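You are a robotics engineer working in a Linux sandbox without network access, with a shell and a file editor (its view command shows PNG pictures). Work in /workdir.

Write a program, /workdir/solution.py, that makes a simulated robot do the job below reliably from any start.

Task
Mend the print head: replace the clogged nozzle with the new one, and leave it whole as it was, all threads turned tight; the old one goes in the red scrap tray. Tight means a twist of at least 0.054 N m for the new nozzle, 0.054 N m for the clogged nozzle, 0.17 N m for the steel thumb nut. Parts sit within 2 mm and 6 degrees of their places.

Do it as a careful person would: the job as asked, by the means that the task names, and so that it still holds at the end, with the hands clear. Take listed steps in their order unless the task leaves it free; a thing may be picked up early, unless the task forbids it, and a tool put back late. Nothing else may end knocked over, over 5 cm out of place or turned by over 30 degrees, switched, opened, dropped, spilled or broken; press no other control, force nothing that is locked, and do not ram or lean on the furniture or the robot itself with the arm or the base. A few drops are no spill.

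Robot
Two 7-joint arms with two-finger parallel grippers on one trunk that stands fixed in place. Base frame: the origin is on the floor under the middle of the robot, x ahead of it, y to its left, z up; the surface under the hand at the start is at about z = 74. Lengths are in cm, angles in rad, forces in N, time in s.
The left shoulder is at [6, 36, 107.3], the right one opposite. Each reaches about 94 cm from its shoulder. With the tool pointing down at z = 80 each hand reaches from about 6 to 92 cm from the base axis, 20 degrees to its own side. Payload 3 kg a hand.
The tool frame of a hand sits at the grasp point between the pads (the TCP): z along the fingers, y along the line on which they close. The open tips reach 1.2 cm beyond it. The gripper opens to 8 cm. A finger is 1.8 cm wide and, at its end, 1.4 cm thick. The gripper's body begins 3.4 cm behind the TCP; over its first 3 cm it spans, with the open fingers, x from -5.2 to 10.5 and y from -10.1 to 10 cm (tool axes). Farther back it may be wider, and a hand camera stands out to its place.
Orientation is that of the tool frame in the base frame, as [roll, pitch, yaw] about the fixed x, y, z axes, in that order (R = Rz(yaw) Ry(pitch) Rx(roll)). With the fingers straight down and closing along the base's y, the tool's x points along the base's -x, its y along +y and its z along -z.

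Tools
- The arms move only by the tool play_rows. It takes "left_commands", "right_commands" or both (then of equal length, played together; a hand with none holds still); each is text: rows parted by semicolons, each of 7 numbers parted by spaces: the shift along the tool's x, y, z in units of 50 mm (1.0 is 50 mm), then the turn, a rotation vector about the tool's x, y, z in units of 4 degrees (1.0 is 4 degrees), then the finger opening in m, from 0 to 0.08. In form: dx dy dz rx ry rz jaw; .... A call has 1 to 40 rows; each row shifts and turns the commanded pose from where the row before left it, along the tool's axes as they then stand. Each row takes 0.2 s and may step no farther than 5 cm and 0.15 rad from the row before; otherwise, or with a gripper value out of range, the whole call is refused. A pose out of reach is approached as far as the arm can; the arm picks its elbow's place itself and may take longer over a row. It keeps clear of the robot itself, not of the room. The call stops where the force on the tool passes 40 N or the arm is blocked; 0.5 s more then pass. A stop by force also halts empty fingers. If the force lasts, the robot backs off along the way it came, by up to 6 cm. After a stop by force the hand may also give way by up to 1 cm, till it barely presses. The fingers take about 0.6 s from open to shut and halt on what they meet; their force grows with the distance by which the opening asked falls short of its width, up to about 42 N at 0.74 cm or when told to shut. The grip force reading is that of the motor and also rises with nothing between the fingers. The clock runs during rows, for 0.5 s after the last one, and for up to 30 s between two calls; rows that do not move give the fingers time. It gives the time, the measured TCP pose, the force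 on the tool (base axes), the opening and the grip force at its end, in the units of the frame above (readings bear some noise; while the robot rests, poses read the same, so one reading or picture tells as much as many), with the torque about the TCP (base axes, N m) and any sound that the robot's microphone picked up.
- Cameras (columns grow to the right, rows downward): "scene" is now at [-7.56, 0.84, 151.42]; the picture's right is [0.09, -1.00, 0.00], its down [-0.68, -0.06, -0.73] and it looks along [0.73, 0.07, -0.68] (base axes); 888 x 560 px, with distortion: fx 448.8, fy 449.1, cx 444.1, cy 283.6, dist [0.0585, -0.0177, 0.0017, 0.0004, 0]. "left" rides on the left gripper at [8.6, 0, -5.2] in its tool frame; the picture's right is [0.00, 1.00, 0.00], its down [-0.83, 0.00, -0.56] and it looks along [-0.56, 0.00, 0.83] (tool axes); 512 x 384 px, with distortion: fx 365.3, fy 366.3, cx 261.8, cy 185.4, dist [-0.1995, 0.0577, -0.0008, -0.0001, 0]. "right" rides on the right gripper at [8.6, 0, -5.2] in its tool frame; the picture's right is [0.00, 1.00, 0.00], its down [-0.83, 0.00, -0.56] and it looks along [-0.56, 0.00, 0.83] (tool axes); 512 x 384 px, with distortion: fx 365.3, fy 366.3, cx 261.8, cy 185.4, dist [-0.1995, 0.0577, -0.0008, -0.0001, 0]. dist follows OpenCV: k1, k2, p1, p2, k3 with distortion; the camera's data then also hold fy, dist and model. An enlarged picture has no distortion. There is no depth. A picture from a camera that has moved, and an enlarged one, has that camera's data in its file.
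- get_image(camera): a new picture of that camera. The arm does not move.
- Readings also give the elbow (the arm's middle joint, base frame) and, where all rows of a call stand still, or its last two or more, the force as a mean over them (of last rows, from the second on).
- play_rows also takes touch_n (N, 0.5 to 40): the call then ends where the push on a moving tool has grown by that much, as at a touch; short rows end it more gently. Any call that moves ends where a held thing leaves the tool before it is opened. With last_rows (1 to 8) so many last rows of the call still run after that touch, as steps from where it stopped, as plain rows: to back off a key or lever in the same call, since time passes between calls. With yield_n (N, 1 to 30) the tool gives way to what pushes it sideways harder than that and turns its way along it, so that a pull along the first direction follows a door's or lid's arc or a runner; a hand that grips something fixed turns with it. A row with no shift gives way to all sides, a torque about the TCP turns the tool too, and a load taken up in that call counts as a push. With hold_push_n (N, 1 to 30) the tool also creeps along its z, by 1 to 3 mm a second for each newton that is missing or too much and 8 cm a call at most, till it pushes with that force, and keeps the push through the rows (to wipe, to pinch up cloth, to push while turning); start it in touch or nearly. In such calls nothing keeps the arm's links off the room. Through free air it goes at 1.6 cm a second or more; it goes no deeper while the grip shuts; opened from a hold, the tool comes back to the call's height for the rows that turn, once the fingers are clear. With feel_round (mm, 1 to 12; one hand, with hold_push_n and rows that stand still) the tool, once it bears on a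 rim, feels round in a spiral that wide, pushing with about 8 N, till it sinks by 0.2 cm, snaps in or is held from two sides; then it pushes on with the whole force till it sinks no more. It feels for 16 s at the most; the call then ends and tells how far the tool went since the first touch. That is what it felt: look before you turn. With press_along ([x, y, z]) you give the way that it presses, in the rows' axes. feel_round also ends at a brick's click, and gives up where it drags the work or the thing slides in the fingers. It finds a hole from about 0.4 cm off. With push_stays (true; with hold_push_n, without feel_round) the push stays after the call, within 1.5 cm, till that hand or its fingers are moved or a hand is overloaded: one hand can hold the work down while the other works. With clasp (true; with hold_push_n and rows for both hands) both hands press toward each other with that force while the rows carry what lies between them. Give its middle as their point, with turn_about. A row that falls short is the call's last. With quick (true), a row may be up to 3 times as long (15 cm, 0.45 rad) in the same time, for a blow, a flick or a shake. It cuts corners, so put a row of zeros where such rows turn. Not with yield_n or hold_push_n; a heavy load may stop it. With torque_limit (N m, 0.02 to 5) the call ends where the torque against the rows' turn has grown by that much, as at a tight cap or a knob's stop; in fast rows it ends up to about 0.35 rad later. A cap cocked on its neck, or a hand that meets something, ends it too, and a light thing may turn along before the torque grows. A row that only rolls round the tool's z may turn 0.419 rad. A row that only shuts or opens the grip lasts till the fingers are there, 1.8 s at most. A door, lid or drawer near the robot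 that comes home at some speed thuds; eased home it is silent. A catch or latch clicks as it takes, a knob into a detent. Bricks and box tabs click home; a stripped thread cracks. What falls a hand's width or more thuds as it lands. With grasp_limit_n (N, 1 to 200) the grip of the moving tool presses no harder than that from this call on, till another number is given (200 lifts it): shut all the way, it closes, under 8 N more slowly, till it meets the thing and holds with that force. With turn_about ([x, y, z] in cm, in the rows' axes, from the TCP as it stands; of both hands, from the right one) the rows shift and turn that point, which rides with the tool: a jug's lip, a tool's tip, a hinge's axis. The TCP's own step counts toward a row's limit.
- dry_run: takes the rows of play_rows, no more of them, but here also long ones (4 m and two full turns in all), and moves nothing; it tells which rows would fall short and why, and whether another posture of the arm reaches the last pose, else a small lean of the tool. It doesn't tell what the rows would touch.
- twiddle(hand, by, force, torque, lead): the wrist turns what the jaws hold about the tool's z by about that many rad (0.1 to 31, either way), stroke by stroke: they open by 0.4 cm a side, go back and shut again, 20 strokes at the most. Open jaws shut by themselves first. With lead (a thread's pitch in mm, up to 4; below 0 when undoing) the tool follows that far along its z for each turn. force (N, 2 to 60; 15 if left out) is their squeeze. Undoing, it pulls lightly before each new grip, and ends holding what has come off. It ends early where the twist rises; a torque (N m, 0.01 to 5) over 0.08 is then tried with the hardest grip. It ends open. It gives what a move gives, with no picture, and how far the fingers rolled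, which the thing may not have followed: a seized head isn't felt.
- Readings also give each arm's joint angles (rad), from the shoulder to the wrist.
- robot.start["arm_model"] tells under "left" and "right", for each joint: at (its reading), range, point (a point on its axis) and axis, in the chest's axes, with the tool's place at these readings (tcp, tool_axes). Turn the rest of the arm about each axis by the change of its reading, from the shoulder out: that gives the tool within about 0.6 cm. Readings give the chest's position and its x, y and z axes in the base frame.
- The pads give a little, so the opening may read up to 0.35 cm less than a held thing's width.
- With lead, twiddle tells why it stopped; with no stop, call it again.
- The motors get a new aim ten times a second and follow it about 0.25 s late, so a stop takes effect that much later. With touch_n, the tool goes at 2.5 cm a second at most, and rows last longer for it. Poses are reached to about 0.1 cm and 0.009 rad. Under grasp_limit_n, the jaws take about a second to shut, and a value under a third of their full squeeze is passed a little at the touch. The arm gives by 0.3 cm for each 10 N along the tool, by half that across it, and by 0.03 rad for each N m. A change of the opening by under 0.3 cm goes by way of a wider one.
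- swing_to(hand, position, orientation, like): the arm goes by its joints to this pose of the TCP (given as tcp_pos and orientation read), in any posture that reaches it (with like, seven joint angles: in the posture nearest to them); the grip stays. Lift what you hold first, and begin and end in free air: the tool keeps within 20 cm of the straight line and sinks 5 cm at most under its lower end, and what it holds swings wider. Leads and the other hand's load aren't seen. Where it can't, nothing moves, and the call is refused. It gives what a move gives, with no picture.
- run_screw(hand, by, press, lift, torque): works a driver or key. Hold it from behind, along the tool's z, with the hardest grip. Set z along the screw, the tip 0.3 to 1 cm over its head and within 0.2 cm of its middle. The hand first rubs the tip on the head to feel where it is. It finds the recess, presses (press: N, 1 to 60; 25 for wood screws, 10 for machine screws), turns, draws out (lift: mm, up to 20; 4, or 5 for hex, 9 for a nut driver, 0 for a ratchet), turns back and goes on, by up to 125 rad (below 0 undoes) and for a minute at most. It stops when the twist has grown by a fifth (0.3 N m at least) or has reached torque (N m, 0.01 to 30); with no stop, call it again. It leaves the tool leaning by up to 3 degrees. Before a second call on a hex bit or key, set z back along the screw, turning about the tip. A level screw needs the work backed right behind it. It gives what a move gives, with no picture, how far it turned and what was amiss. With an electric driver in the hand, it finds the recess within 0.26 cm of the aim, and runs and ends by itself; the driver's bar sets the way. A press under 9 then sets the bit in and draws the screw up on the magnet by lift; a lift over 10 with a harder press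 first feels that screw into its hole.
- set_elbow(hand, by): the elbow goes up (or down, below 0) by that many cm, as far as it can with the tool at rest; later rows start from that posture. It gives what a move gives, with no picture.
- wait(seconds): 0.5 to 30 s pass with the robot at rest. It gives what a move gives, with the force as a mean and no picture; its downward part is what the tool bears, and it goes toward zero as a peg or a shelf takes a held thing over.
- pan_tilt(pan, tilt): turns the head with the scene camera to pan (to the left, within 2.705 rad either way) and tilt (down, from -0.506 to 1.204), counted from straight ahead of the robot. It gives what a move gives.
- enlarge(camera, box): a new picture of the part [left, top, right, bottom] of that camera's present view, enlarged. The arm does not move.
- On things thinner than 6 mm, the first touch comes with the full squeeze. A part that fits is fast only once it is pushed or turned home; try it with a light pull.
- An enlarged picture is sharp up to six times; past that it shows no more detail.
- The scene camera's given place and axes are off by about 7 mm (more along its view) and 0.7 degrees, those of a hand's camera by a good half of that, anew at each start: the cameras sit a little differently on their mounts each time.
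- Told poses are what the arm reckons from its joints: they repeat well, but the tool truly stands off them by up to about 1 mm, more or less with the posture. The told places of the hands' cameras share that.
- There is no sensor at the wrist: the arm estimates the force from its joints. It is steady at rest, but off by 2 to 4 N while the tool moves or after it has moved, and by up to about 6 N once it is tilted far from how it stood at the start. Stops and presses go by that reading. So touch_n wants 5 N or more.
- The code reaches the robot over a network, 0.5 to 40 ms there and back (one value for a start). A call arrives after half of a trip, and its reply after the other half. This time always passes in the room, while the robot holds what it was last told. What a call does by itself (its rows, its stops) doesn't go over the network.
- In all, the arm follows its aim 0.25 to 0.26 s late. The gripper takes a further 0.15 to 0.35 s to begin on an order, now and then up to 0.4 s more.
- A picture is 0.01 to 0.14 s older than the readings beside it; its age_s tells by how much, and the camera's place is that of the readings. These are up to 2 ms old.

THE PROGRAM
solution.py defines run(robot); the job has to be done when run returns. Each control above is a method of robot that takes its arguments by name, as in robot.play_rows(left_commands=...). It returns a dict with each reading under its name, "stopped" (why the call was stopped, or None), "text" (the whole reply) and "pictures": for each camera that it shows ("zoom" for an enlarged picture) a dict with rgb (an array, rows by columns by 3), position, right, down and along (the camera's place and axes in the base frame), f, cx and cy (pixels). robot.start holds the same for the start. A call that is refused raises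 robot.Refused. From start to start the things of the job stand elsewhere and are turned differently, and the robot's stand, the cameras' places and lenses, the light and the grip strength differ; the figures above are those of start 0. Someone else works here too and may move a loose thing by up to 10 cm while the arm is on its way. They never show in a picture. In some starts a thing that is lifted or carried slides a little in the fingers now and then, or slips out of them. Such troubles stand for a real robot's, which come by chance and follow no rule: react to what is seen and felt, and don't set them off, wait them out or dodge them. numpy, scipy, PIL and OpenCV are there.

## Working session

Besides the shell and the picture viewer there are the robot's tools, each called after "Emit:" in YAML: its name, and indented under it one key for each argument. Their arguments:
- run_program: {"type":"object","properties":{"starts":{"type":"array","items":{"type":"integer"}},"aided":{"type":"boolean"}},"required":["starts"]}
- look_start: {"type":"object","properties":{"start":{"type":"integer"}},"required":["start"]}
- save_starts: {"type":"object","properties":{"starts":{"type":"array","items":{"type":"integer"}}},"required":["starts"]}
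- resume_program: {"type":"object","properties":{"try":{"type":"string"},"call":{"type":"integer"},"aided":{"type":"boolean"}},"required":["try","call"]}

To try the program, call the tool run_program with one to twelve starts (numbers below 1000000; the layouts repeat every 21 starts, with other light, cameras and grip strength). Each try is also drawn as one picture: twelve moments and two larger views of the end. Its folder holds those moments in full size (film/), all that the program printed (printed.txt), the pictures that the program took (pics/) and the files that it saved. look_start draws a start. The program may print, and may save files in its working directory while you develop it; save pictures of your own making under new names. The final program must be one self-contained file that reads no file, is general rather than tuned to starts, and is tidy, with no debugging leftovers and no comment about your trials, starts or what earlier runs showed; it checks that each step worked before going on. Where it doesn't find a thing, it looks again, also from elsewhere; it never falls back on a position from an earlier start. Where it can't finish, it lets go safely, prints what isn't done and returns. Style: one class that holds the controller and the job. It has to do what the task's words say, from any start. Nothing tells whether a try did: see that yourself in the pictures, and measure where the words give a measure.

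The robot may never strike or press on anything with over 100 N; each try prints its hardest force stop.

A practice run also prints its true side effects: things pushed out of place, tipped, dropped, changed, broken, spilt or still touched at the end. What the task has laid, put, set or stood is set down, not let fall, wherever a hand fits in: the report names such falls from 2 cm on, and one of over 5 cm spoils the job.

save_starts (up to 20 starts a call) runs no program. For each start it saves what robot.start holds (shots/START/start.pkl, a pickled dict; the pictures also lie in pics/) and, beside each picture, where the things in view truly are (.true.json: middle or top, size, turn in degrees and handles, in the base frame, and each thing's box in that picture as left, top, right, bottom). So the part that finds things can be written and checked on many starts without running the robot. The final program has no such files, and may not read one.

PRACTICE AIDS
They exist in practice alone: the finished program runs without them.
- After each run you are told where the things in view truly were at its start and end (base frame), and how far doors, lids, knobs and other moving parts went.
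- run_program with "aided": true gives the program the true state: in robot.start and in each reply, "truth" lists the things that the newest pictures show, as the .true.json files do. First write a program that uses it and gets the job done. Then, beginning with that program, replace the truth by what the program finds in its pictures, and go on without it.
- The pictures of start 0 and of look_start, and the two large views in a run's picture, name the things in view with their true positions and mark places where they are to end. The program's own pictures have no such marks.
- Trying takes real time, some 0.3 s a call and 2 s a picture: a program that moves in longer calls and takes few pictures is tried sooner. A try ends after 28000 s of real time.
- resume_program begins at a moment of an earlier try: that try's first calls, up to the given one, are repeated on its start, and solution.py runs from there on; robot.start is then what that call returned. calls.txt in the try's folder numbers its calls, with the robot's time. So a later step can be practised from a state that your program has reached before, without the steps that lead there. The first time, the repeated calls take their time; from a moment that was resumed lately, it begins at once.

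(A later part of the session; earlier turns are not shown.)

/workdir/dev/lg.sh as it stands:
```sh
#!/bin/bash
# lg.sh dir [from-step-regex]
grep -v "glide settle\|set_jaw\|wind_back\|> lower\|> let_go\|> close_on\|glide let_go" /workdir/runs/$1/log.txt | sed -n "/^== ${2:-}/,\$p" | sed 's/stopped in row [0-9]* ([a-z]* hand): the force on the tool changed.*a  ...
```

```bash
cd /workdir && dev/lg.sh 023_start2 0 170 | grep -v "stroke unscrew\|stroke tighten\|glide travel\|play travel" | head -230
```

```text
== 0 survey the bench #0 t0 real 0
 #1 t3 travel rest [38.09, 39.99, 110.29] F [0.5, -1.7, 0.3] w 8.0 T 0.09 
 #2 t5 travel rest [37.95, -39.97, 110.33] F [0.3, 0.5, -1.2] w 8.0 T -0.18 
 scan head v3 7 ['0.44 [76.78 -7.3 78.25] yaw -90 tilt 0.0', '0.02 [ 54.97 -32.3 78.25] yaw -80 tilt 0.0', '0.02 [47.96 11.12 78.25] yaw 10 tilt 0.0'] 
 search find_head head 0.47
 fit find_head head v4 0.79 moved [ 0.09 -0.05 0. ] [76.88 -7.35 78.25] yaw -89 tilt 0.0 
 scan scrap tray v4 26 ['0.71 [77.77 8.27 75.25] yaw -90 tilt 0.0', '0.19 [48.33 12.25 75.25] yaw 20 tilt 0.0', '0.17 [48.48 11.81 75.25] yaw 20 tilt 0.0'] TRUE ([77.0, 6
 scan scrap tray v5 2 ['0.71 [77.44 8.46 75.25] yaw -90 tilt 0.0', '0.05 [74.85 -4.99 75.25] yaw 0 tilt 0.0'] TRUE ([77.0, 6.5, 74.4], -90.0, None)
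 scan new nozzle v4 21 ['0.26 [ 93.02 -28.61 76.01] yaw -90 tilt 0.0', '0.24 [ 92.93 -28.46 76.01] yaw -90 tilt 0.0', '0.23 [ 92.36 -28.4 76.01] yaw -90 tilt 0.0'] TRUE (
 scan new nozzle v6 14 ['0.38 [ 93.36 -28.84 76.01] yaw -90 tilt 0.0', '0.35 [ 93.42 -28.8 76.01] yaw -90 tilt 0.0', '0.16 [ 89.41 -28.12 76.01] yaw -90 tilt 0.0'] TRUE (
 scan new nozzle v7 16 ['0.37 [ 93.38 -28.82 76.01] yaw -90 tilt 0.0', '0.34 [ 93.41 -28.82 76.01] yaw -90 tilt 0.0', '0.16 [ 89.39 -28.12 76.01] yaw -90 tilt 0.0'] TRUE 
 scan new nozzle v8 4 ['0.11 [72.57 -5.88 76.01] yaw -90 tilt 0.0', '0.08 [71.93 -5.84 76.61] yaw -90 tilt 0.0', '0.05 [ 90.36 -27.85 76.01] yaw -90 tilt 0.0'] TRUE ([92.
 scan new nozzle v9 8 ['0.12 [ 57.52 -28.44 76.01] yaw -90 tilt 0.0', '0.12 [ 57.57 -28.45 76.01] yaw -90 tilt 0.0', '0.11 [ 64.65 -28.39 76.01] yaw -90 tilt 0.0'] TRUE (
 scan new nozzle v10 12 ['0.13 [ 57.69 -28.47 76.01] yaw -90 tilt 0.0', '0.12 [ 57.49 -28.46 76.01] yaw -90 tilt 0.0', '0.11 [ 64.82 -28.36 76.01] yaw -90 tilt 0.0'] TRUE
 > calibrate #10 t5
 choose face 24 right [74.43 -9.37 94.37] yaw 21 pitch 0 roll 0 cost 0.00 room [ 3. 19.17 3. ] spare 6.8 0.0s
 #12 t44 travel face [74.36, -9.37, 94.33] F [-1.5, -0.1, -0.1] w 4.0 T -0.04 
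 search calibrate head 0.39
 fit calibrate head v13 0.80 moved [ 0.07 -0.02 -0.17] [76.1 -9.08 78.08] yaw -90 tilt 0.2 
 choose face 24 right [ 76.9 -11.54 87.28] yaw -60 pitch -10 roll 0 cost 0.00 room [ 3. 11.93 3. ] spare 6.3 0.0s
 #14 t48 travel face [76.85, -11.59, 87.28] F [-1.1, 0.9, -0.9] w 4.0 T 0.02 
 search calibrate head 0.31
 fit calibrate head v15 0.84 moved [ 0.02 -0.16 -0.17] [75.98 -9. 78.08] yaw -90 tilt 0.2 
 choose face 24 right [71.6 -8.52 92.64] yaw -20 pitch -15 roll 0 cost 0.00 room [ 3. 17.23 3. ] spare 13.1 0.0s
 #16 t51 travel face [71.57, -8.55, 92.56] F [-0.7, 0.1, -0.6] w 4.0 T -0.03 
 search calibrate head 0.44
 fit calibrate head v17 0.85 moved [ 0.14 -0.06 -0.26] [75.94 -9.02 77.99] yaw -90 tilt 0.3 
 choose face 24 right [ 74.12 -15.09 92.29] yaw 40 pitch -15 roll -15 cost 0.00 room [ 3. 16.05 3. ] spare 11.8 0.0s
 #18 t54 travel face [74.1, -15.07, 92.31] F [-0.9, 1.2, 1.2] w 4.0 T 0.09 
 search calibrate head 0.42
 fit calibrate head v19 0.84 moved [ 0.07 0.08 -0.15] [76.17 -8.97 78.1 ] yaw -90 tilt 0.5 
 choose face 24 right [76.64 -7.12 86.06] yaw 70 pitch 0 roll 10 cost 0.00 room [ 2.3 10.28 3. ] spare 6.9 0.0s
 #20 t58 travel face [76.68, -7.13, 86.05] F [-0.4, -0.5, -0.8] w 4.0 T 0.05 
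 search calibrate head 0.36
 fit calibrate head v21 0.83 moved [ 0.02 0.01 -0.18] [76.11 -9.04 78.07] yaw -90 tilt 0.5 
 choose face 24 right [ 74.86 -13.23 93.19] yaw 120 pitch 0 roll 15 cost 0.00 room [ 3. 17.16 3. ] spare 13.0 0.0s
 #22 t60 travel face [74.82, -13.22, 93.11] F [-0.7, 0.1, 1.4] w 4.0 T 0.05 
 search calibrate head 0.40
 fit calibrate head v23 0.85 moved [-0.06 0.18 -0.15] [76.02 -8.86 78.1 ] yaw -90 tilt 0.7 
 choose face 24 right [72.78 -9.48 86.11] yaw 180 pitch 15 roll -10 cost 0.00 room [ 2.67 10.14 3. ] spare 12.2 0.0s
 #24 t65 travel face [72.78, -9.45, 86.14] F [-1.0, -0.2, -0.8] w 4.0 T 0.03 
 search calibrate head 0.49
 fit calibrate head v25 0.87 moved [-0.04 -0.03 -0.16] [76.05 -8.84 78.09] yaw -90 tilt 0.4 
 choose face 24 right [ 72.96 -11.49 93.18] yaw 205 pitch 30 roll 0 cost 0.18 room [ 3. 17.66 3. ] spare 18.5 0.0s
 #26 t68 travel face [72.87, -11.43, 93.25] F [-0.7, -0.5, -0.6] w 4.0 T 0.01 
 search calibrate head 0.44
 fit calibrate head v27 0.95 moved [-0.03 -0.04 -0.14] [75.95 -8.87 78.11] yaw -90 tilt 0.3 
 fix [-0.07 0.08 0.02] [ 0.1 0.26 -0.22] head [76.04 -8.95 73.81] 0.16
 > touch_head #27 t68
 #29 t78 travel touch_head [75.67, -14.05, 85.44] F [-0.9, 0.9, 0.9] w 0.2 T 0.0 
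 #30 t81 glide lower [75.7, -14.08, 83.66] F [-1.3, 0.7, -0.2] w 0.2 T 0.07 TOUCH 
 #31 t82 glide lower [75.74, -14.07, 83.66] F [-0.9, 0.2, 0.1] w 0.2 T 0.0 TOUCH 
 < lower 0.1530040185157162
 #32 t83 glide touch_head [75.59, -14.1, 85.67] F [-0.5, 0.1, 0.3] w 0.2 T 0.02 
 fix [-0.07 0.08 -0.13] [ 0.1 0.26 -0.22] head [76.04 -8.95 73.96] 0.16
== 1 take off the thumb nut #32 t83 real 122
 > unscrew #32 t83 thumb nut
 #34 t86 travel approach_seat [75.98, -13.87, 86.03] F [-1.0, -0.3, -0.4] w 3.09 T -0.03 
 fit check_head head v35 0.83 moved [0.01 0. 0. ] [76.05 -8.95 78.21] yaw -90 tilt 0.0 
 #37 t90 glide lower [76.07, -14.0, 82.5] F [-1.6, -0.3, 1.2] w 3.09 T 0.06 
 < lower 0.010000000000019327
 > follows #80 t190
 #81 t192 glide follows [76.0, -14.0, 83.18] F [-0.6, -0.8, -0.5] w 2.27 T -0.04 
 #82 t193 glide follows [75.99, -14.0, 83.39] F [-1.3, -0.8, -0.2] w 2.27 T 0.05 
 < follows True
 #83 t194 glide unscrew [75.98, -13.99, 85.44] F [-0.8, -0.4, -1.4] w 2.27 T -0.17 
 > park #83 t194
 choose park 8640 right [64.03 -8.98 75.92] yaw 140 pitch 0 roll 0 cost 4.39 room [2.18 0.76 3. ] spare 15.7 0.0s
 #84 t199 travel lower_load [64.01, -8.96, 77.46] F [-0.8, -0.3, 1.2] w 2.27 T -0.04 
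 #85 t201 glide lower [64.06, -8.99, 75.94] F [-0.7, 0.8, 0.9] w 2.27 T 0.06 TOUCH 
 < lower 0.019893763100526485
 < park True
== 2 take off the cooling duct #87 t204 real 300
 > pull_off #87 t204 cooling duct
 choose pull_off 2 right [76.5 -8.95 82.16] yaw 90 pitch 0 roll 0 cost 2.03 room [1.5 7. 3. ] spare 5.0 0.0s
 #89 t208 travel approach_seat [76.44, -8.96, 85.58] F [-0.6, 0.2, -0.7] w 6.47 T 0.01 
 fit check_head head v90 0.81 moved [-0.07 -0.01 0. ] [75.97 -8.96 78.17] yaw -90 tilt 0.0 
 #93 t212 glide lower [76.44, -8.9, 82.15] F [-0.7, -0.4, 0.5] w 6.47 T -0.06 
 < lower -0.009999999999990905
 < close_on True
 #95 t217 glide pull_off [76.41, -8.95, 85.77] F [-0.2, 0.0, -0.8] w 5.04 T -0.07 
 > park #95 t217
 choose park 4752 right [ 64.02 -20.94 75.96] yaw 90 pitch 0 roll 0 cost 6.03 room [3. 0.8 3. ] spare 19.7 0.0s
 #96 t221 travel lower_load [64.06, -20.9, 77.33] F [-0.9, -0.7, 1.5] w 5.04 T -0.03 
 #97 t223 glide lower [64.08, -20.92, 75.97] F [-0.4, 0.6, 1.1] w 5.04 T 0.05 TOUCH 
 < lower 0.010027426015241758
 < park True
== 3 take off the heater cover #99 t226 real 327
 > pull_off #99 t226 heater cover
 choose pull_off 36 right [75.97 -8.96 81.46] yaw 70 pitch 0 roll 0 cost 2.05 room [0.8 6.3 3. ] spare 5.5 0.0s
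 #101 t231 travel approach_seat [75.89, -9.03, 84.98] F [-0.9, -0.9, -0.4] w 3.61 T -0.1 
 fit check_head head v102 0.87 moved [ 0.05 -0.04 0. ] [76.02 -8.99 78.17] yaw -90 tilt 0.0 
 #105 t235 glide lower [76.05, -9.01, 81.47] F [-0.2, -0.2, 1.0] w 3.61 T 0.02 
 < lower 0.010000000000005116
 < close_on True
 #107 t240 glide pull_off [75.96, -9.01, 85.77] F [-1.0, 0.6, -0.8] w 2.54 T -0.03 {'heard': 'pop'}
 > park #107 t240
 choose park 8640 right [63.99 0.96 75.96] yaw 70 pitch 0 roll 0 cost 4.81 room [1.65 0.8 3. ] spare 10.9 0.0s
 #108 t245 travel lower_load [63.92, 0.91, 77.32] F [-1.5, -0.4, -0.2] w 2.54 T 0.08 
 #110 t248 glide lower [63.99, 0.99, 75.94] F [-0.8, -0.9, 1.2] w 2.54 T 0.03 TOUCH 
 < lower -0.01996244212135423
 < park True
== 4 take off the clogged nozzle #112 t250 real 358
 > unscrew #112 t250 clogged nozzle
 #114 t257 travel approach_seat [75.9, -9.02, 85.4] F [-0.7, 1.0, 0.9] w 2.38 T 0.12 
 fit check_head head v115 0.88 moved [-0. 0.13 0. ] [76.02 -8.87 78.17] yaw -90 tilt 0.0 
 #117 t260 glide lower [76.04, -8.88, 81.84] F [-0.1, -0.4, 0.9] w 2.38 T -0.06 
 < lower 1.4210854715202004e-14
 > follows #130 t303
 #131 t304 glide follows [75.98, -9.02, 82.23] F [4.7, -0.3, -2.3] w 1.38 T -0.09 
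 #132 t305 glide follows [75.98, -9.02, 82.23] F [2.8, -1.3, 1.1] w 1.38 T -0.09 
 < follows False
 > follows #134 t312
 #135 t313 glide follows [75.93, -8.96, 82.39] F [-1.3, -1.5, -0.1] w 1.36 T 0.0 
 #136 t314 glide follows [76.0, -8.99, 82.67] F [-1.5, -0.3, -0.3] w 1.36 T -0.06 
 < follows True
 #137 t317 glide unscrew [76.0, -8.99, 85.71] F [1.0, -0.4, -0.3] w 1.36 T -0.11 
 > scrap #137 t317
 choose scrap 144 right [76.06 6.77 77.37] yaw 190 pitch 35 roll 0 cost 1.71 room [0.91 1.88 3. ] spare 5.9 0.0s
 #138 t321 travel scrap [76.04, 6.76, 81.37] F [0.9, -0.2, 0.1] w 1.36 T 0.11 
 search close_look scrap tray 0.62
 fit close_look scrap tray v139 0.51 moved [0.04 0.02 0. ] [77.15 6.53 75.21] yaw -90 tilt 0.0 TRUE ([77.0, 6.5, 75.2], -90.0, 0)
 #140 t322 travel lower_load [76.58, 6.43, 78.91] F [0.6, -0.8, 1.4] w 1.36 T -0.01 
 #141 t325 glide lower [76.59, 6.49, 77.0] F [0.6, -0.5, 1.7] w 1.39 T 0.1 TOUCH 
 < lower -0.36768468780135777
 < scrap True
== 5 put on the new nozzle #143 t328 real 449
 > pick_up #143 t328 new nozzle
 choose plan_grasp 9720 right [ 92.38 -30.06 77.69] yaw 20 pitch -20 roll 20 cost 4.11 room [3. 1.49 0.7 ] spare 0.3 1.4s
 choose plan_grasp 162 right [ 92.2 -30.28 77.36] yaw 25 pitch -15 roll 20 cost 3.58 room [3. 1.21 0.6 ] spare -0.3 0.2s
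 #145 t339 travel pick_up [86.01, -15.68, 85.28] F [0.8, -0.7, -1.1] w 2.29 T -0.11 
 #146 t341 travel pick_up [92.19, -30.22, 85.36] F [-0.5, 1.5, -0.6] w 2.29 T -0.07 
 search close_look new nozzle 0.31
 fit close_look new nozzle v147 0.90 moved [0.02 0. 0. ] [ 92.12 -30.24 75.97] yaw -90 tilt 0.0 TRUE ([92.1, -30.4, 76.0], -131.0, 0)
 choose plan_grasp 162 right [ 92.13 -29.88 77.46] yaw 25 pitch -15 roll 20 cost 3.26 room [3. 1.31 0.93] spare -0.3 0.1s
 #149 t343 travel pick_up [92.18, -29.97, 80.98] F [-0.4, -0.5, 0.1] w 2.29 T 0.07 
 search close_look new nozzle 0.34
 fit close_look new nozzle v150 0.91 moved [0.06 0.03 0. ] [ 92.14 -30.33 75.97] yaw -90 tilt 0.0 TRUE ([92.1, -30.4, 76.0], -131.0, 0)
 #151 t345 glide lower [92.18, -30.04, 77.5] F [0.4, -0.4, 0.3] w 2.29 T 0.06 
 < lower 0.04119349576752995
 < close_on True
 #155 t350 glide pick_up [92.17, -30.02, 80.96] F [0.3, 0.0, -1.0] w 1.39 T -0.01 
 < pick_up True
 > set_in #155 t350
 choose set_in 36 right [76.17 -8.81 83.01] yaw 20 pitch -19 roll 0 cost 0.01 room [1.13 7.61 3. ] spare 11.2 0.0s
 #156 t353 travel set_in [76.2, -8.87, 84.79] F [-0.5, -0.5, -0.8] w 1.39 T 0.04 
 fit check_load new nozzle v157 0.64 moved [-0.02 0.04 -0.01] [76.03 -8.88 83.04] yaw -93 tilt 0.9 TRUE ([76.0, -8.9, 82.9], -134.0, 2)
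 fit check_load new nozzle v157 0.78 moved [-0.01 0.04 -0.11] [76.05 -8.88 82.94] yaw -93 tilt 1.2 TRUE ([76.0, -8.9, 82.9], -134.0, 2)
 fit check_load new nozzle v157 0.76 moved [-0.01 0.05 0.07] [76.03 -8.88 82.82] yaw -93 tilt 1.8 TRUE ([76.0, -8.9, 82.9], -134.0, 2)
 fit check_load new nozzle v157 0.47 moved [-0.01 0.03 0.07] [76.05 -8.89 82.52] yaw -93 tilt 0.7 TRUE ([76.0, -8.9, 82.9], -134.0, 2)
 fit check_load new nozzle v157 0.73 moved [-0. 0.04 -0.05] [76.14 -8.85 83. ] yaw -94 tilt 8.3 TRUE ([76.0, -8.9, 82.9], -134.0, 2)
 fit check_load new nozzle v157 0.79 moved [0.03 0.06 0.09] [76.2 -8.82 82.86] yaw -94 tilt 10.6 TRUE ([76.0, -8.9, 82.9], -134.0, 2)
 fit check_load new nozzle v157 0.49 moved [-0.03 0.02 0.05] [76.11 -8.87 82.5 ] yaw -94 tilt 8.5 TRUE ([76.0, -8.9, 82.9], -134.0, 2)
 fit check_load new nozzle v157 0.51 moved [-0.04 0.03 -0.03] [75.89 -8.94 83.03] yaw -94 tilt 12.5 TRUE ([76.0, -8.9, 82.9], -134.0, 2)
 fit check_load new nozzle v157 0.68 moved [-0.01 0.04 -0.01] [75.95 -8.92 82.75] yaw -94 tilt 10.0 TRUE ([76.0, -8.9, 82.9], -134.0, 2)
 fit check_load new nozzle v157 0.31 moved [0. 0.03 0.04] [75.99 -8.93 82.5 ] yaw -94 tilt 7.5 TRUE ([76.0, -8.9, 82.9], -134.0, 2)
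 fit check_head head v157 0.52 moved [ 0.04 -0.05 0. ] [76.06 -8.91 77.61] yaw -90 tilt 0.0 
 #158 t354 glide set_in [76.19, -8.96, 84.59] F [-0.4, -0.7, 1.0] w 1.39 T 0.03 
 #161 t358 glide lower [76.23, -8.92, 82.68] F [-0.3, -1.5, 1.0] w 1.38 T 0.05 TOUCH 
 < lower 0.06125026850128279
 > seen_seated #163 t361 new nozzle
 fit seen_seated new nozzle v164 0.83 moved [ 0.01 -0.03 -0.09] [76.07 -8.93 80.68] yaw -90 tilt 0.9 TRUE ([76.0, -9.0, 80.8], -135.0, 0)
 < seen_seated True
 < set_in True
 > tighten #164 t361 new nozzle
 #166 t367 travel approach_seat [76.01, -8.91, 85.69] F [-1.9, -0.4, -0.7] w 2.27 T 0.04 
 fit check_head head v167 0.88 moved [-0.05 -0.06 0. ] [76.01 -8.97 78.17] yaw -90 tilt 0.0 
 #170 t371 glide lower [75.99, -9.03, 82.2] F [-1.1, -0.7, 0.3] w 2.27 T 0.08 
 < lower -0.03999999999997783
 fit tighten new nozzle v182 0.53 moved [-0.13 -0.01 0. ] [75.89 -8.98 80.37] yaw -90 tilt 0.0 TRUE ([76.0, -9.0, 80.5], -19.0, 0)
 knurl 0.078 69
 fit tighten new nozzle v185 0.57 moved [-0.12 -0.1 0. ] [75.9 -9.07 80.37] yaw -90 tilt 0.0 TRUE ([76.0, -9.0, 80.5], 148.0, 0)
 knurl 0.080 -134
 fit tighten new nozzle v188 0.74 moved [ 0.03 -0.07 0. ] [76.04 -9.04 80.37] yaw -90 tilt 0.0 TRUE ([76.0, -9.0, 80.4], -45.0, 0)
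 knurl 0.052 54
 fit tighten new nozzle v191 0.73 moved [-0. -0.03 0. ] [76.01 -9. 80.37] yaw -90 tilt 0.0 TRUE ([76.0, -9.0, 80.4], -135.0, 0)
 knurl 0.052 -107
 fit tighten new nozzle v194 0.73 moved [0.03 0.06 0. ] [76.04 -8.91 80.37] yaw -90 tilt 0.0 TRUE ([76.0, -9.0, 80.4], -135.0, 0)
 knurl 0.049 -110
 fit tighten new nozzle v197 0.76 moved [ 0.03 -0.09 0. ] [76.04 -9.06 80.37] yaw -90 tilt 0.0 TRUE ([76.0, -9.0, 80.4], -135.0, 0)
 knurl 0.054 -103
 #198 t439 glide tighten [76.01, -9.07, 85.42] F [-0.6, -0.1, -0.1] w 2.29 T 0.08 
 > seen_seated #198 t439 new nozzle
 fit seen_seated new nozzle v199 0.93 moved [ 0. -0.02 -0.06] [76.02 -8.99 80.31] yaw -90 tilt 0.5 TRUE ([76.0, -9.0, 80.4], -135.0, 0)
 < seen_seated True
 < tighten True
== 6 put on the heater cover #199 t439 real 564
 > pick_up #199 t439 heater cover
 choose plan_grasp 9720 right [63.99 0.99 75.96] yaw 80 pitch 0 roll 0 cost 0.00 room [1.44 0.8 3. ] spare 11.0 0.0s
 choose plan_grasp 162 right [63.99 0.99 75.96] yaw 85 pitch 0 roll 0 cost 0.00 room [1.96 0.8 3. ] spare 11.0 0.0s
 #201 t444 travel pick_up [64.14, 1.03, 83.93] F [0.9, -1.0, -0.4] w 3.59 T 0.08 
 search close_look heater cover 0.81
 fit close_look heater cover v203 0.87 moved [ 0.02 -0.04 0. ] [64.02 1.09 75.11] yaw -90 tilt 0.0 TRUE ([64.0, 1.0, 75.1], -90.0, 0)
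 choose plan_grasp 162 right [64.02 1.09 75.96] yaw 85 pitch 0 roll 0 cost 0.00 room [2.05 0.8 3. ] spare 10.9 0.0s
 #205 t446 travel pick_up [63.97, 1.07, 79.49] F [-0.8, 0.6, 0.0] w 3.59 T 0.02 
 search close_look heater cover 0.83
 fit close_look heater cover v206 0.97 moved [0.04 0.02 0. ] [64. 1.12 75.11] yaw -90 tilt 0.0 TRUE ([64.0, 1.0, 75.1], -90.0, 0)
 #209 t450 glide lower [63.99, 1.11, 75.93] F [0.5, -0.6, -1.4] w 3.59 T 0.06 
 < lower -0.029999999999986926
 < close_on True
 #211 t454 glide pick_up [64.03, 1.07, 79.47] F [1.1, -0.3, -0.6] w 2.56 T 0.11 
 < pick_up True
 > set_in #211 t454
 choose set_in 36 right [76.01 -8.99 81.44] yaw 80 pitch -0 roll 0 cost 0.06 room [0.8 6.28 3. ] spare 5.5 0.0s
 #212 t458 travel set_in [76.01, -8.97, 84.88] F [-0.5, 0.5, -0.2] w 2.56 T 0.05 
 fit check_load heater cover v213 0.96 moved [ 0.05 -0.03 -0.01] [76.06 -8.98 84.04] yaw -94 tilt 0.5 TRUE ([76.0, -9.1, 84.1], -95.0, 0)
 fit check_head head v213 0.88 moved [0.03 0.08 0. ] [76.04 -8.9 78.17] yaw -90 tilt 0.0 
 #214 t459 glide set_in [75.99, -8.88, 84.65] F [-0.1, -0.3, -0.5] w 2.56 T 0.14 
 #215 t463 glide lower [76.02, -8.91, 81.47] F [0.9, 0.8, -0.1] w 2.56 T 0.05 TOUCH {'heard': 'snap'}
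 < lower 0.022466365049908177
 > seen_seated #217 t465 heater cover
 fit seen_seated heater cover v218 0.97 moved [ 0.02 -0.01 -0.08] [76.06 -8.91 80.53] yaw -90 tilt 0.7 TRUE ([76.0, -9.0, 80.7], -95.0, 0)
 < seen_seated True
 < set_in True
== 7 put on the cooling duct #218 t465 real 600
 > pick_up #218 t465 cooling duct
 choose plan_grasp 540 right [ 64.08 -20.98 75.96] yaw 90 pitch 0 roll 0 cost 0.04 room [3. 0.8 3. ] spare 19.6 0.0s
 choose plan_grasp 54 right [ 64.08 -20.98 75.96] yaw 90 pitch 0 roll 0 cost 0.04 room [3. 0.8 3. ] spare 19.6 0.0s
 #220 t468 travel pick_up [63.97, -20.91, 83.86] F [0.2, 0.3, -1.2] w 6.46 T 0.12 
 search close_look cooling duct 0.67
 fit close_look cooling duct v222 0.95 moved [0.04 0.01 0. ] [ 64.72 -21.77 74.96] yaw -90 tilt 0.0 TRUE ([64.7, -21.8, 75.0], -90.0, 0)
 choose plan_grasp 54 right [ 64.72 -20.97 75.96] yaw 90 pitch 0 roll 0 cost 0.04 room [3. 0.8 3. ] spare 19.0 0.0s
 #224 t471 travel pick_up [64.78, -20.96, 79.47] F [-0.6, -0.9, -0.1] w 6.46 T -0.06 
 search close_look cooling duct 0.75
 fit close_look cooling duct v225 0.85 moved [0.02 0.07 0. ] [ 64.74 -21.7 74.96] yaw -90 tilt 0.0 TRUE ([64.7, -21.8, 75.0], -90.0, 0)
 #228 t475 glide lower [64.74, -20.94, 75.99] F [-0.3, 0.8, 0.5] w 6.46 T -0.03 
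 < lower 0.030000000000001137
 < close_on True
 #230 t478 glide pick_up [64.68, -20.91, 79.43] F [-0.7, 0.5, -0.7] w 5.04 T -0.08 
 < pick_up True
```

```bash
cd /workdir && cat > dev/lg.sh <<'E'
#!/bin/bash
# lg.sh dir [from-step] [width] [to-step]
grep -v "glide settle\|set_jaw\|wind_back\|> lower\|> let_go\|> close_on\|glide let_go\|fit calibrate\|search calibrate\|search close_look\|> seen_seated\|> follows\|glide follows\|fit tighten" /workdir/runs/$1/log.txt | awk '!/^   #/ || /TOUCH|SLIP|heard|stopped|reach/' | sed -n "/^== ${2:-}/,/^== ${4:-99}/p" | sed 's/  */ /g; s/print head/head/; s/TRUE None//; s/\(lower -\?[0-9]*\.[0-9][0-9]\)[0-9e-]*/\1/' | grep -v "< lower -\?0.0" | cut -c1-${3:-190}
E
dev/lg.sh 023_start7 1 200
```

```text
== 1 take off the thumb nut #33 t90 real 131
 > unscrew #33 t90 thumb nut
 fit check_head head v36 0.87 moved [-0.02 -0.03 0. ] [76.05 10.96 78.27] yaw -90 tilt 0.0 
 < follows True
 DROPPED #87 {'thumb nut': array([76.05, 5.94, 84.99])}
 > find #88 t206 thumb nut
 > examine #88 t206 thumb nut
 choose face 168 left [75.63 6.29 90.42] yaw -43 pitch 0 roll 0 cost 0.00 room [ 3. 15.2 3. ] spare 4.9 0.0s
 choose face 72 left [76.31 6.44 90.42] yaw -123 pitch 0 roll 0 cost 0.00 room [ 3. 15.2 3. ] spare 4.3 0.0s
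 stance thumb nut [90, 92] 0.90 [76.11 5.97 82.07] yaw -90 tilt 0.0 axis [0. 0. 1.] TRUE ([76.0, 6.0, 82.0], -20.0, 0)
 < examine True
 > put_away #92 t210 thumb nut
 < put_away False
 > pick_up #92 t210 thumb nut
 choose plan_grasp 9720 left [76.11 5.97 83.05] yaw -70 pitch 0 roll 0 cost 0.01 room [1.29 7.83 3. ] spare 4.3 0.0s
 choose plan_grasp 162 left [76.11 5.97 83.05] yaw -75 pitch 0 roll 0 cost 0.00 room [1.33 7.83 3. ] spare 4.3 0.0s
 fit close_look thumb nut v95 0.95 moved [-0.02 -0.01 0. ] [76.07 6.02 82.07] yaw -90 tilt 0.0 TRUE ([76.0, 6.0, 82.0], -20.0, 0)
 choose plan_grasp 162 left [76.07 6.02 83.05] yaw -75 pitch 0 roll 0 cost 0.00 room [1.32 7.83 3. ] spare 4.4 0.0s
 fit close_look thumb nut v98 0.75 moved [ 0.03 -0.01 0. ] [76.1 6.01 82.07] yaw -90 tilt 0.0 TRUE ([76.0, 6.0, 82.0], -20.0, 0)
 < close_on True
 < pick_up True
 > park #103 t226
 choose park 8640 left [64.07 8.9 75.9 ] yaw -50 pitch 0 roll 0 cost 4.45 room [0.96 0.68 3. ] spare 15.6 0.1s
 #104 t230 travel lower_load [64.16, 8.89, 86.39] F [0.6, -0.6, -0.7] w 0.0 T -0.2 SLIP {'heard': 'thud'}
 DROPPED #105 {'thumb nut': array([64.16, 8.96, 85.86])}
 < park False
 > find #107 t235 thumb nut
 choose face 72 left [61.94 9.93 91.17] yaw -25 pitch 10 roll 0 cost 0.00 room [ 3. 15.8 3. ] spare 15.0 0.0s
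 scan thumb nut v109 90 ['0.69 [60.05 12.47 74.97] yaw -90 tilt 0.0', '0.64 [60. 12.52 74.97] yaw -90 tilt 0.0', '0.60 [59.97 12.27 74.97] yaw -90 tilt 0.0'] TRUE ([60.1, 12.7, 74.9], 82.0, 180)
 scan thumb nut v110 2 ['0.60 [60.12 12.67 74.97] yaw 90 tilt 180.0', '0.58 [60.15 12.68 74.97] yaw 90 tilt 180.0'] TRUE ([60.1, 12.7, 74.9], 82.0, 180)
 > examine #110 t236 thumb nut
 choose face 168 left [59.7 13. 82.46] yaw -43 pitch 0 roll 0 cost 0.00 room [3. 7.24 3. ] spare 22.1 0.0s
 choose face 72 left [60.37 13.15 82.46] yaw -123 pitch 0 roll 0 cost 0.00 room [3. 7.24 3. ] spare 21.5 0.0s
 stance thumb nut [112, 114] 0.80 [60.16 12.67 74.97] yaw 90 tilt 180.0 axis [ 0. 0. -1.] TRUE ([60.1, 12.7, 74.9], 82.0, 180)
 < examine True
 > put_away #114 t272 thumb nut
 < put_away True
== 2 take off the cooling duct #114 t272 real 432
 > pull_off #114 t272 cooling duct
 choose pull_off 2 left [76.5 10.96 82.22] yaw -90 pitch 0 roll 0 cost 2.04 room [1.5 7. 3. ] spare 5.7 0.0s
 fit check_head head v117 0.80 moved [ 0.05 -0. 0. ] [76.1 10.96 78.23] yaw -90 tilt 0.0 
 < close_on True
 > park #122 t288
 choose park 4464 left [64.13 -1.09 75.99] yaw -90 pitch -0 roll 0 cost 5.97 room [3. 0.77 3. ] spare 10.9 0.0s
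 #124 t294 glide lower [64.28, -1.07, 75.98] F [0.4, -0.8, -0.3] w 5.04 T -0.03 TOUCH 
 < park True
== 3 take off the heater cover #126 t297 real 461
 > pull_off #126 t297 heater cover
 choose pull_off 36 left [76.1 10.96 81.52] yaw -70 pitch 0 roll 0 cost 2.05 room [0.8 6.3 3. ] spare 6.1 0.0s
 fit check_head head v129 0.82 moved [-0.02 0.03 0. ] [76.08 10.99 78.23] yaw -90 tilt 0.0 
 < close_on True
 #134 t311 glide pull_off [76.06, 11.01, 85.83] F [0.1, -1.1, 0.2] w 2.52 T -0.19 {'heard': 'pop'}
 > park #134 t311
 choose park 8640 left [64.04 20.98 75.98] yaw -70 pitch 0 roll 0 cost 4.88 room [2.85 0.76 3. ] spare 19.6 0.0s
 #136 t318 glide lower [64.04, 21.05, 75.97] F [0.2, 0.6, -0.6] w 2.52 T 0.01 TOUCH 
 < park True
== 4 take off the clogged nozzle #138 t321 real 488
 > unscrew #138 t321 clogged nozzle
 fit check_head head v141 0.83 moved [-0.03 0.01 0. ] [76.05 11. 78.23] yaw -90 tilt 0.0 
 < follows False
 < follows True
 > scrap #163 t390
 choose scrap 144 left [77.44 26.77 77.41] yaw 60 pitch 35 roll 0 cost 1.79 room [0.98 1.86 3. ] spare 2.1 0.0s
 fit close_look scrap tray v166 0.57 moved [-0.03 0.01 0. ] [77.1 26.24 75.27] yaw -90 tilt 0.0 TRUE ([77.0, 26.5, 75.2], -90.0, 0)
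 #168 t400 glide lower [77.29, 26.57, 77.25] F [0.5, 0.5, 0.5] w 1.4 T 0.13 TOUCH 
 < lower -0.16
 < scrap True
== 5 put on the new nozzle #170 t402 real 575
 > pick_up #170 t402 new nozzle
 choose plan_grasp 9720 left [87.06 20.48 77.45] yaw -20 pitch -20 roll 0 cost 0.99 room [2.07 1.98 3. ] spare 3.3 0.0s
 choose plan_grasp 162 left [87.13 20.48 77.47] yaw -25 pitch -15 roll 0 cost 0.90 room [1.82 2.05 2.97] spare 2.0 0.0s
 fit close_look new nozzle v173 0.85 moved [ 0.02 -0.06 0. ] [87.51 20.43 76.03] yaw -90 tilt 0.0 TRUE ([87.4, 20.5, 76.0], -51.0, 0)
 choose plan_grasp 162 left [87.32 20.54 77.47] yaw -30 pitch -15 roll 0 cost 0.89 room [1.25 2.05 2.11] spare 1.7 0.0s
 fit close_look new nozzle v176 0.71 moved [ 0.04 -0.08 0. ] [87.59 20.42 76.03] yaw -90 tilt 0.0 TRUE ([87.4, 20.5, 76.0], -51.0, 0)
 < close_on True
 < pick_up True
 > set_in #182 t419
 choose set_in 36 left [75.88 11.15 82.77] yaw -40 pitch -15 roll 0 cost 0.02 room [0.94 7.35 3. ] spare 10.9 0.0s
 fit check_load new nozzle v185 0.85 moved [0.08 0.04 0.02] [76.14 11.04 83.03] yaw -100 tilt 0.7 TRUE ([75.9, 11.2, 83.0], -62.0, 1)
 fit check_head head v185 0.85 moved [ 0.01 -0.02 0. ] [76.06 10.99 77.67] yaw -90 tilt 0.0 
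 #189 t428 glide lower [75.82, 11.08, 82.28] F [1.4, -2.0, -0.9] w 1.4 T -0.23 TOUCH 
 fit seen_seated new nozzle v192 0.81 moved [0.01 0.01 0.11] [76.06 11. 80.94] yaw -90 tilt 0.3 TRUE ([76.0, 11.0, 80.8], -63.0, 0)
 < seen_seated True
 < set_in True
 > tighten #192 t431 new nozzle
 fit check_head head v195 0.82 moved [0.03 0.02 0. ] [76.09 11.01 78.23] yaw -90 tilt 0.0 
 knurl 0.042 25
 knurl 0.060 -163
 knurl 0.055 -12
 knurl 0.061 -177
 knurl 0.050 -178
 knurl 0.055 -180
 fit seen_seated new nozzle v226 0.86 moved [ 0. -0.01 0.04] [76.09 11.01 80.47] yaw -90 tilt 0.3 TRUE ([76.0, 11.0, 80.4], -63.0, 0)
 < seen_seated True
 < tighten True
== 6 put on the heater cover #226 t508 real 702
 > pick_up #226 t508 heater cover
 choose plan_grasp 9720 left [64.04 21.03 76.02] yaw -60 pitch 0 roll 0 cost 0.01 room [2.9 0.8 3. ] spare 19.7 0.0s
 choose plan_grasp 162 left [64.04 21.03 76.02] yaw -65 pitch 0 roll 0 cost 0.00 room [2.9 0.8 3. ] spare 19.7 0.0s
 fit close_look heater cover v230 0.83 moved [-0.01 0.04 0. ] [64.17 21.05 75.17] yaw -90 tilt 0.0 TRUE ([64.1, 21.1, 75.1], -89.0, 0)
 choose plan_grasp 162 left [64.17 21.05 76.02] yaw -65 pitch 0 roll 0 cost 0.00 room [2.9 0.8 3. ] spare 19.6 0.0s
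 fit close_look heater cover v233 0.84 moved [0.01 0.03 0. ] [64.19 21.08 75.17] yaw -90 tilt 0.0 TRUE ([64.1, 21.1, 75.1], -89.0, 0)
 < close_on True
 < pick_up True
 > set_in #240 t524
 choose set_in 36 left [76.1 10.97 81.49] yaw -70 pitch -0 roll 0 cost 0.06 room [0.8 6.27 3. ] spare 6.1 0.0s
 fit check_load heater cover v242 0.80 moved [ 0.13 -0.04 0.04] [76.14 10.85 84.1 ] yaw -95 tilt 0.8 TRUE ([76.1, 11.0, 84.1], -94.0, 0)
 fit check_head head v242 0.85 moved [-0.02 -0.03 0. ] [76.07 10.98 78.23] yaw -90 tilt 0.0 
 #246 t534 glide lower [75.98, 10.88, 81.48] F [0.7, -1.1, 0.4] w 2.52 T -0.16 TOUCH {'heard': 'snap'}
 fit seen_seated heater cover v249 0.82 moved [0. 0. 0.03] [76.07 10.98 80.7 ] yaw -90 tilt 0.3 TRUE ([76.0, 11.0, 80.7], -81.0, 0)
 < seen_seated True
 < set_in True
== 7 put on the cooling duct #249 t537 real 738
 > pick_up #249 t537 cooling duct
 choose plan_grasp 540 left [64.29 -1.05 76.02] yaw -90 pitch 0 roll 0 cost 0.01 room [3. 0.8 3. ] spare 10.7 0.0s
 choose plan_grasp 54 left [64.29 -1.05 76.02] yaw -90 pitch 0 roll 0 cost 0.01 room [3. 0.8 3. ] spare 10.7 0.0s
 fit close_look cooling duct v252 0.97 moved [ 0. -0.02 0. ] [64.29 -1.87 75.02] yaw -90 tilt 0.0 TRUE ([64.2, -1.8, 75.0], -90.0, 0)
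 choose plan_grasp 54 left [64.29 -1.07 76.02] yaw -90 pitch 0 roll 0 cost 0.01 room [3. 0.8 3. ] spare 10.7 0.0s
 fit close_look cooling duct v255 0.92 moved [0.01 0.02 0. ] [64.3 -1.85 75.02] yaw -90 tilt 0.0 TRUE ([64.2, -1.8, 75.0], -90.0, 0)
 < close_on True
 < pick_up True
 > set_in #260 t550
 choose set_in 1 left [76.52 10.96 82.22] yaw -90 pitch -0 roll 0 cost 0.00 room [1.5 7. 3. ] spare 5.7 0.0s
 fit check_load cooling duct v262 0.45 moved [ 0.01 -0.07 0.01] [76.6 10.1 83.89] yaw -89 tilt 0.6 TRUE ([76.6, 10.2, 83.9], -90.0, 0)
 fit check_load cooling duct v262 0.84 moved [ 0.13 -0.06 0.06] [76.68 10.11 83.94] yaw -91 tilt 0.7 TRUE ([76.6, 10.2, 83.9], -90.0, 0)
 fit check_load cooling duct v262 0.38 moved [0.04 0.04 0.04] [76.58 10.23 83.58] yaw -92 tilt 2.4 TRUE ([76.6, 10.2, 83.9], -90.0, 0)
 fit check_load cooling duct v262 0.27 moved [ 0.02 -0.01 -0.11] [76.59 10.15 83.19] yaw -90 tilt 1.7 TRUE ([76.6, 10.2, 83.9], -90.0, 0)
 fit check_load cooling duct v262 0.54 moved [0.09 0.03 0.01] [76.64 10.18 83.94] yaw -91 tilt 4.7 TRUE ([76.6, 10.2, 83.9], -90.0, 0)
 fit check_load cooling duct v262 0.32 moved [ 0.03 -0.05 0.08] [76.59 10.07 83.79] yaw -90 tilt 9.3 TRUE ([76.6, 10.2, 83.9], -90.0, 0)
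 fit check_load cooling duct v262 0.27 moved [ 0.02 0. -0.05] [76.6 10.12 83.36] yaw -89 tilt 10.0 TRUE ([76.6, 10.2, 83.9], -90.0, 0)
 fit check_load cooling duct v262 0.43 moved [0.04 0.02 0.02] [76.59 10.29 83.73] yaw -91 tilt 12.3 TRUE ([76.6, 10.2, 83.9], -90.0, 0)
 fit check_load cooling duct v262 0.44 moved [0.04 0.01 0.09] [76.58 10.25 83.55] yaw -92 tilt 8.4 TRUE ([76.6, 10.2, 83.9], -90.0, 0)
 fit check_load cooling duct v262 0.30 moved [-0.01 -0.06 0.03] [76.56 10.19 83.18] yaw -90 tilt 9.4 TRUE ([76.6, 10.2, 83.9], -90.0, 0)
 fit check_head head v262 0.83 moved [ 0.03 -0.03 0. ] [76.1 10.95 78.23] yaw -90 tilt 0.0 
 #266 t561 glide lower [76.4, 10.96, 82.22] F [0.5, -1.5, -0.6] w 5.02 T -0.26 TOUCH 
 fit seen_seated cooling duct v269 0.88 moved [-0. 0. -0.02] [76.54 10.15 81.21] yaw -90 tilt 0.7 TRUE ([76.5, 10.2, 81.2], -89.0, 0)
 < seen_seated True
 < set_in True
== 8 put on the thumb nut #269 t563 real 769
 > pick_up #269 t563 thumb nut
 choose plan_grasp 9720 left [60.16 12.27 75.34] yaw -90 pitch 0 roll 0 cost 16.27 room [3. 0.12 3. ] spare 20.3 6.3s
 choose plan_grasp 162 left [60.16 12.67 75.34] yaw -90 pitch 0 roll 0 cost 15.87 room [3. 0.12 3. ] spare 20.5 0.1s
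 fit close_look thumb nut v272 0.73 moved [-0.01 -0.02 0. ] [60.15 12.66 74.97] yaw 90 tilt 180.0 TRUE ([60.1, 12.7, 74.9], 82.0, 180)
 choose plan_grasp 162 left [60.15 12.66 75.34] yaw -90 pitch 0 roll 0 cost 15.87 room [3. 0.12 3. ] spare 20.5 0.1s
 fit close_look thumb nut v275 0.82 moved [ 0.04 -0.04 0. ] [60.19 12.69 74.97] yaw 90 tilt 180.0 TRUE ([60.1, 12.7, 74.9], 82.0, 180)
 < close_on True
 < pick_up True
 > set_in #282 t586
 choose set_in 36 None 0.0s
 < set_in False
 > park #282 t586
 choose park 6480 left [63.97 11.27 75.66] yaw -70 pitch -25 roll 0 cost 20.77 room [0.86 0.15 3. ] spare 20.8 0.1s
 #284 t591 glide lower [63.97, 11.38, 75.63] F [1.0, -1.1, 0.0] w 2.28 T -0.02 TOUCH 
 < park False
 > pick_up #286 t594 thumb nut
 > find #287 t595 thumb nut
 choose face 72 left [61.63 12.47 91.17] yaw -23 pitch 10 roll 0 cost 0.00 room [ 3. 15.8 3. ] spare 16.3 0.0s
 scan thumb nut v289 76 ['0.62 [63.99 11.09 74.97] yaw -90 tilt 0.0', '0.46 [77.3 18.16 75.8 ] yaw -180 tilt 90.0', '0.45 [76.16 18.17 75.8 ] yaw -180 tilt 90.0'] TRUE ([64.1, 11.1, 74.9], 95.0, 180)
 scan thumb nut v290 3 ['0.58 [64.21 11.14 74.97] yaw 90 tilt 180.0', '0.55 [64.21 11.11 74.97] yaw 90 tilt 180.0', '0.54 [64.24 11.17 74.97] yaw 90 tilt 180.0'] TRUE ([64.1, 11.1, 74.9], 95.0, 180)
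 > examine #290 t598 thumb nut
 choose face 168 left [63.78 11.47 82.46] yaw -43 pitch 0 roll 0 cost 0.00 room [3. 7.24 3. ] spare 17.8 0.0s
 choose face 72 left [64.45 11.62 82.46] yaw -123 pitch 0 roll 0 cost 0.00 room [3. 7.24 3. ] spare 17.2 0.0s
 stance thumb nut [292, 294] 0.74 [64.22 11.13 74.97] yaw 90 tilt 180.0 axis [ 0. 0. -1.] TRUE ([64.1, 11.1, 74.9], 95.0, 180)
 < examine True
 choose plan_grasp 9720 left [64.02 10.78 75.34] yaw -120 pitch 0 roll 0 cost 16.33 room [1.01 0.12 3. ] spare 16.3 5.8s
 choose plan_grasp 162 left [64.22 11.13 75.34] yaw -125 pitch 0 roll 0 cost 15.93 room [1.04 0.12 3. ] spare 16.2 0.1s
 fit close_look thumb nut v297 0.71 moved [-0.02 0.01 0. ] [64.2 11.13 74.97] yaw 90 tilt 180.0 TRUE ([64.1, 11.1, 74.9], 95.0, 180)
 choose plan_grasp 162 left [64.2 11.13 75.34] yaw -125 pitch 0 roll 0 cost 15.93 room [1.06 0.12 3. ] spare 16.3 0.2s
 fit close_look thumb nut v300 0.78 moved [-0.05 -0.01 0. ] [64.23 11.16 74.97] yaw 90 tilt 180.0 TRUE ([64.1, 11.1, 74.9], 95.0, 180)
 < close_on True
 < pick_up True
 > set_in #307 t660
 choose set_in 36 None 0.0s
 < set_in False
 > park #307 t660
 choose park 6480 left [63.69 10.45 75.79] yaw -130 pitch 50 roll 0 cost 18.00 room [3. 0.27 3. ] spare 17.2 0.0s
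 #309 t665 glide lower [63.8, 10.5, 75.85] F [-0.5, -1.6, 0.7] w 2.28 T -0.12 TOUCH 
 < park False
 > pick_up #311 t668 thumb nut
 > find #312 t669 thumb nut
 choose face 72 left [61.28 11.1 91.17] yaw -24 pitch 10 roll 0 cost 0.00 room [ 3. 15.8 3. ] spare 16.0 0.0s
 scan thumb nut v314 73 ['0.59 [64.75 11.37 74.97] yaw 90 tilt 180.0', '0.44 [76.64 16.17 75.2 ] yaw 10 tilt 90.0', '0.43 [77.51 16.3 75.2 ] yaw 10 tilt 90.0'] TRUE ([64.6, 11.4, 74.9], 94.0, 180)
 scan thumb nut v315 3 ['0.55 [64.68 11.39 74.97] yaw 90 tilt 180.0', '0.55 [64.71 11.44 74.97] yaw 90 tilt 180.0', '0.52 [64.68 11.4 74.97] yaw 90 tilt 180.0'] TRUE ([64.6, 11.4, 74.9], 94.0, 180)
 > examine #315 t673 thumb nut
 choose face 168 left [64.25 11.71 82.46] yaw -43 pitch 0 roll 0 cost 0.00 room [3. 7.24 3. ] spare 17.4 0.0s
 choose face 72 left [64.92 11.87 82.46] yaw -123 pitch 0 roll 0 cost 0.00 room [3. 7.24 3. ] spare 16.9 0.0s
 stance thumb nut [317, 319] 0.74 [64.69 11.4 74.97] yaw 90 tilt 180.0 axis [ 0. 0. -1.] TRUE ([64.6, 11.4, 74.9], 94.0, 180)
 < examine True
 choose plan_grasp 9720 left [64.44 11.09 75.34] yaw -130 pitch 0 roll 0 cost 16.34 room [1.16 0.12 3. ] spare 16.0 7.4s
 choose plan_grasp 162 left [64.69 11.4 75.34] yaw -130 pitch 0 roll 0 cost 15.95 room [0.88 0.12 3. ] spare 15.9 0.2s
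 fit close_look thumb nut v322 0.71 moved [ 0.01 -0.03 0. ] [64.71 11.45 74.97] yaw 90 tilt 180.0 TRUE ([64.6, 11.4, 74.9], 94.0, 180)
 choose plan_grasp 162 left [64.71 11.45 75.34] yaw -130 pitch 0 roll 0 cost 15.95 room [0.87 0.12 3. ] spare 15.9 0.2s
 fit close_look thumb nut v325 0.82 moved [-0.05 -0.01 0. ] [64.74 11.46 74.97] yaw 90 tilt 180.0 TRUE ([64.6, 11.4, 74.9], 94.0, 180)
 < close_on True
 #330 t735 glide pick_up [64.75, 11.48, 78.89] F [0.4, -1.3, -0.2] w 0.0 T -0.17 SLIP 
 DROPPED #331 {'thumb nut': array([64.74, 11.47, 78.13])}
 < pick_up False
 > pick_up #331 t737 thumb nut
 > find #332 t738 thumb nut
 choose face 72 left [62.48 12.35 91.17] yaw -23 pitch 10 roll 0 cost 0.00 room [ 3. 15.8 3. ] spare 15.4 0.0s
 scan thumb nut v334 76 ['0.46 [76.65 16.16 75.2 ] yaw 10 tilt 90.0', '0.45 [65.19 14.04 74.97] yaw -90 tilt 0.0', '0.45 [77.48 18.12 75.8 ] yaw -180 tilt 90.0'] TRUE ([65.7, 14.0, 75.1], -141.0, 63)
 scan thumb nut v335 5 ['0.39 [78.42 20.58 75.2 ] yaw -180 tilt 90.0', '0.37 [78.82 20.57 75.2 ] yaw -180 tilt 90.0', '0.35 [77.02 20.56 75.2 ] yaw -180 tilt 90.0'] TRUE ([65.7, 14.0, 75.1], -141.0, 6
 scan thumb nut v336 1 ['0.40 [65.34 13.84 74.97] yaw -90 tilt 0.0'] TRUE ([65.7, 14.0, 75.1], -141.0, 63)
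 scan thumb nut v337 5 ['0.40 [79.31 20.55 75.2 ] yaw -180 tilt 90.0', '0.38 [78.21 20.55 75.2 ] yaw -180 tilt 90.0', '0.37 [80.29 20.03 75.2 ] yaw 10 tilt 90.0'] TRUE ([65.7, 14.0, 75.1], -141.0, 63)
 scan thumb nut v338 5 ['0.41 [78.96 20.59 75.2 ] yaw -180 tilt 90.0', '0.37 [78.82 20.58 75.2 ] yaw -180 tilt 90.0', '0.36 [78.72 20.58 75.2 ] yaw -180 tilt 90.0'] TRUE ([65.7, 14.0, 75.1], -141.0, 6
 scan thumb nut v339 6 ['0.39 [78.97 20.57 75.2 ] yaw -180 tilt 90.0', '0.38 [78.78 20.6 75.2 ] yaw -180 tilt 90.0', '0.38 [78.36 20.57 75.2 ] yaw -180 tilt 90.0'] TRUE ([65.7, 14.0, 75.1], -141.0, 63
 > examine #339 t742 thumb nut
 choose face 168 left [78.48 20.4 83.12] yaw -32 pitch 0 roll 0 cost 0.00 room [2.27 7.9 3. ] spare 6.5 0.0s
 choose face 72 left [79.11 20.68 83.12] yaw -112 pitch 0 roll 0 cost 0.00 room [3. 7.9 3. ] spare 5.9 0.0s
 stance thumb nut [341, 343] 0.26 [80.29 21.31 74.98] yaw 90 tilt 180.0 axis [ 0. 0. -1.] TRUE ([65.7, 14.0, 75.1], -141.0, 63)
 < examine False
 choose face 72 left [67.14 11.84 91.17] yaw -173 pitch 10 roll 0 cost 0.00 room [ 3. 15.8 3. ] spare 17.9 0.0s
 scan thumb nut v345 40 ['0.63 [66.66 13.31 74.97] yaw -90 tilt 0.0', '0.63 [66.67 13.31 74.97] yaw -90 tilt 0.0', '0.63 [66.62 13.35 74.97] yaw -90 tilt 0.0'] TRUE ([65.7, 14.0, 75.1], -141.0, 63)
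 scan thumb nut v346 1 ['0.50 [66.75 13.31 74.97] yaw -90 tilt 0.0'] TRUE ([65.7, 14.0, 75.1], -141.0, 63)
 > examine #346 t803 thumb nut
 choose face 168 left [66.31 13.61 83.32] yaw -40 pitch 0 roll 0 cost 0.00 room [3. 8.1 3. ] spare 16.3 0.0s
 choose face 72 left [66.97 13.8 83.32] yaw -120 pitch 0 roll 0 cost 0.00 room [3. 8.1 3. ] spare 15.7 0.0s
 stance thumb nut [348, 350] 0.44 [65.88 13.81 75.42] yaw -39 tilt 89.7 axis [-0.74 0.67 0. ] TRUE ([65.7, 14.0, 75.1], -141.0, 63)
 < examine False
 scan thumb nut v353 178 ['0.49 [77.36 20.46 75.2 ] yaw -170 tilt 90.0', '0.48 [64.68 50.68 75.2 ] yaw -150 tilt 90.0', '0.47 [64.84 50.72 75.2 ] yaw -150 tilt 90.0'] TRUE ([65.7, 14.0, 75.1], -141.0,
 scan thumb nut v354 53 ['0.47 [78.22 5.14 75.2 ] yaw -180 tilt 90.0', '0.46 [77.21 5.16 75.8 ] yaw -180 tilt 90.0', '0.45 [78.11 5.15 75.2 ] yaw -180 tilt 90.0'] TRUE ([65.7, 14.0, 75.1], -141.0, 63)
 > examine #354 t849 thumb nut
 choose face 168 left [77.68 4.69 83.12] yaw -3 pitch 0 roll 0 cost 0.22 room [0.84 7.9 3. ] spare 2.4 0.0s
 choose face 72 left [75.72 6.38 83.12] yaw -123 pitch 0 roll 0 cost 0.40 room [0.98 7.9 3. ] spare 4.9 0.0s
 stance thumb nut [357, 359] 0.64 [76.74 6.03 74.98] yaw -90 tilt 0.0 axis [0. 0. 1.] TRUE ([65.7, 14.0, 75.1], -141.0, 63)
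 < examine True
 choose plan_grasp 9720 left [76.03 5.62 75.77] yaw -150 pitch 40 roll 0 cost 10.84 room [-0.4 0.22 1. ] spare 8.6 8.6s
 choose plan_grasp 162 left [76.06 5.63 75.84] yaw -150 pitch 35 roll 0 cost 10.63 room [-0.39 0.29 1.04] spare 8.3 0.3s
Traceback (most recent call last):
 File "solution.py", line 1552, in run
 try: step()
 ~~~~^^
 File "solution.py", line 1402, in put_on
 if (self.held or self.pick_up(part)) and self.set_in():
 ~~~~~~~~~~~~^^^^^^
 File "solution.py", line 1521, in f
 r = getattr(Repair, name)(s, *a, **k)
 File "solution.py", line 1138, in pick_up
 raise RuntimeError('there is no room to take the %s' % part.name)
RuntimeError: there is no room to take the thumb nut
```

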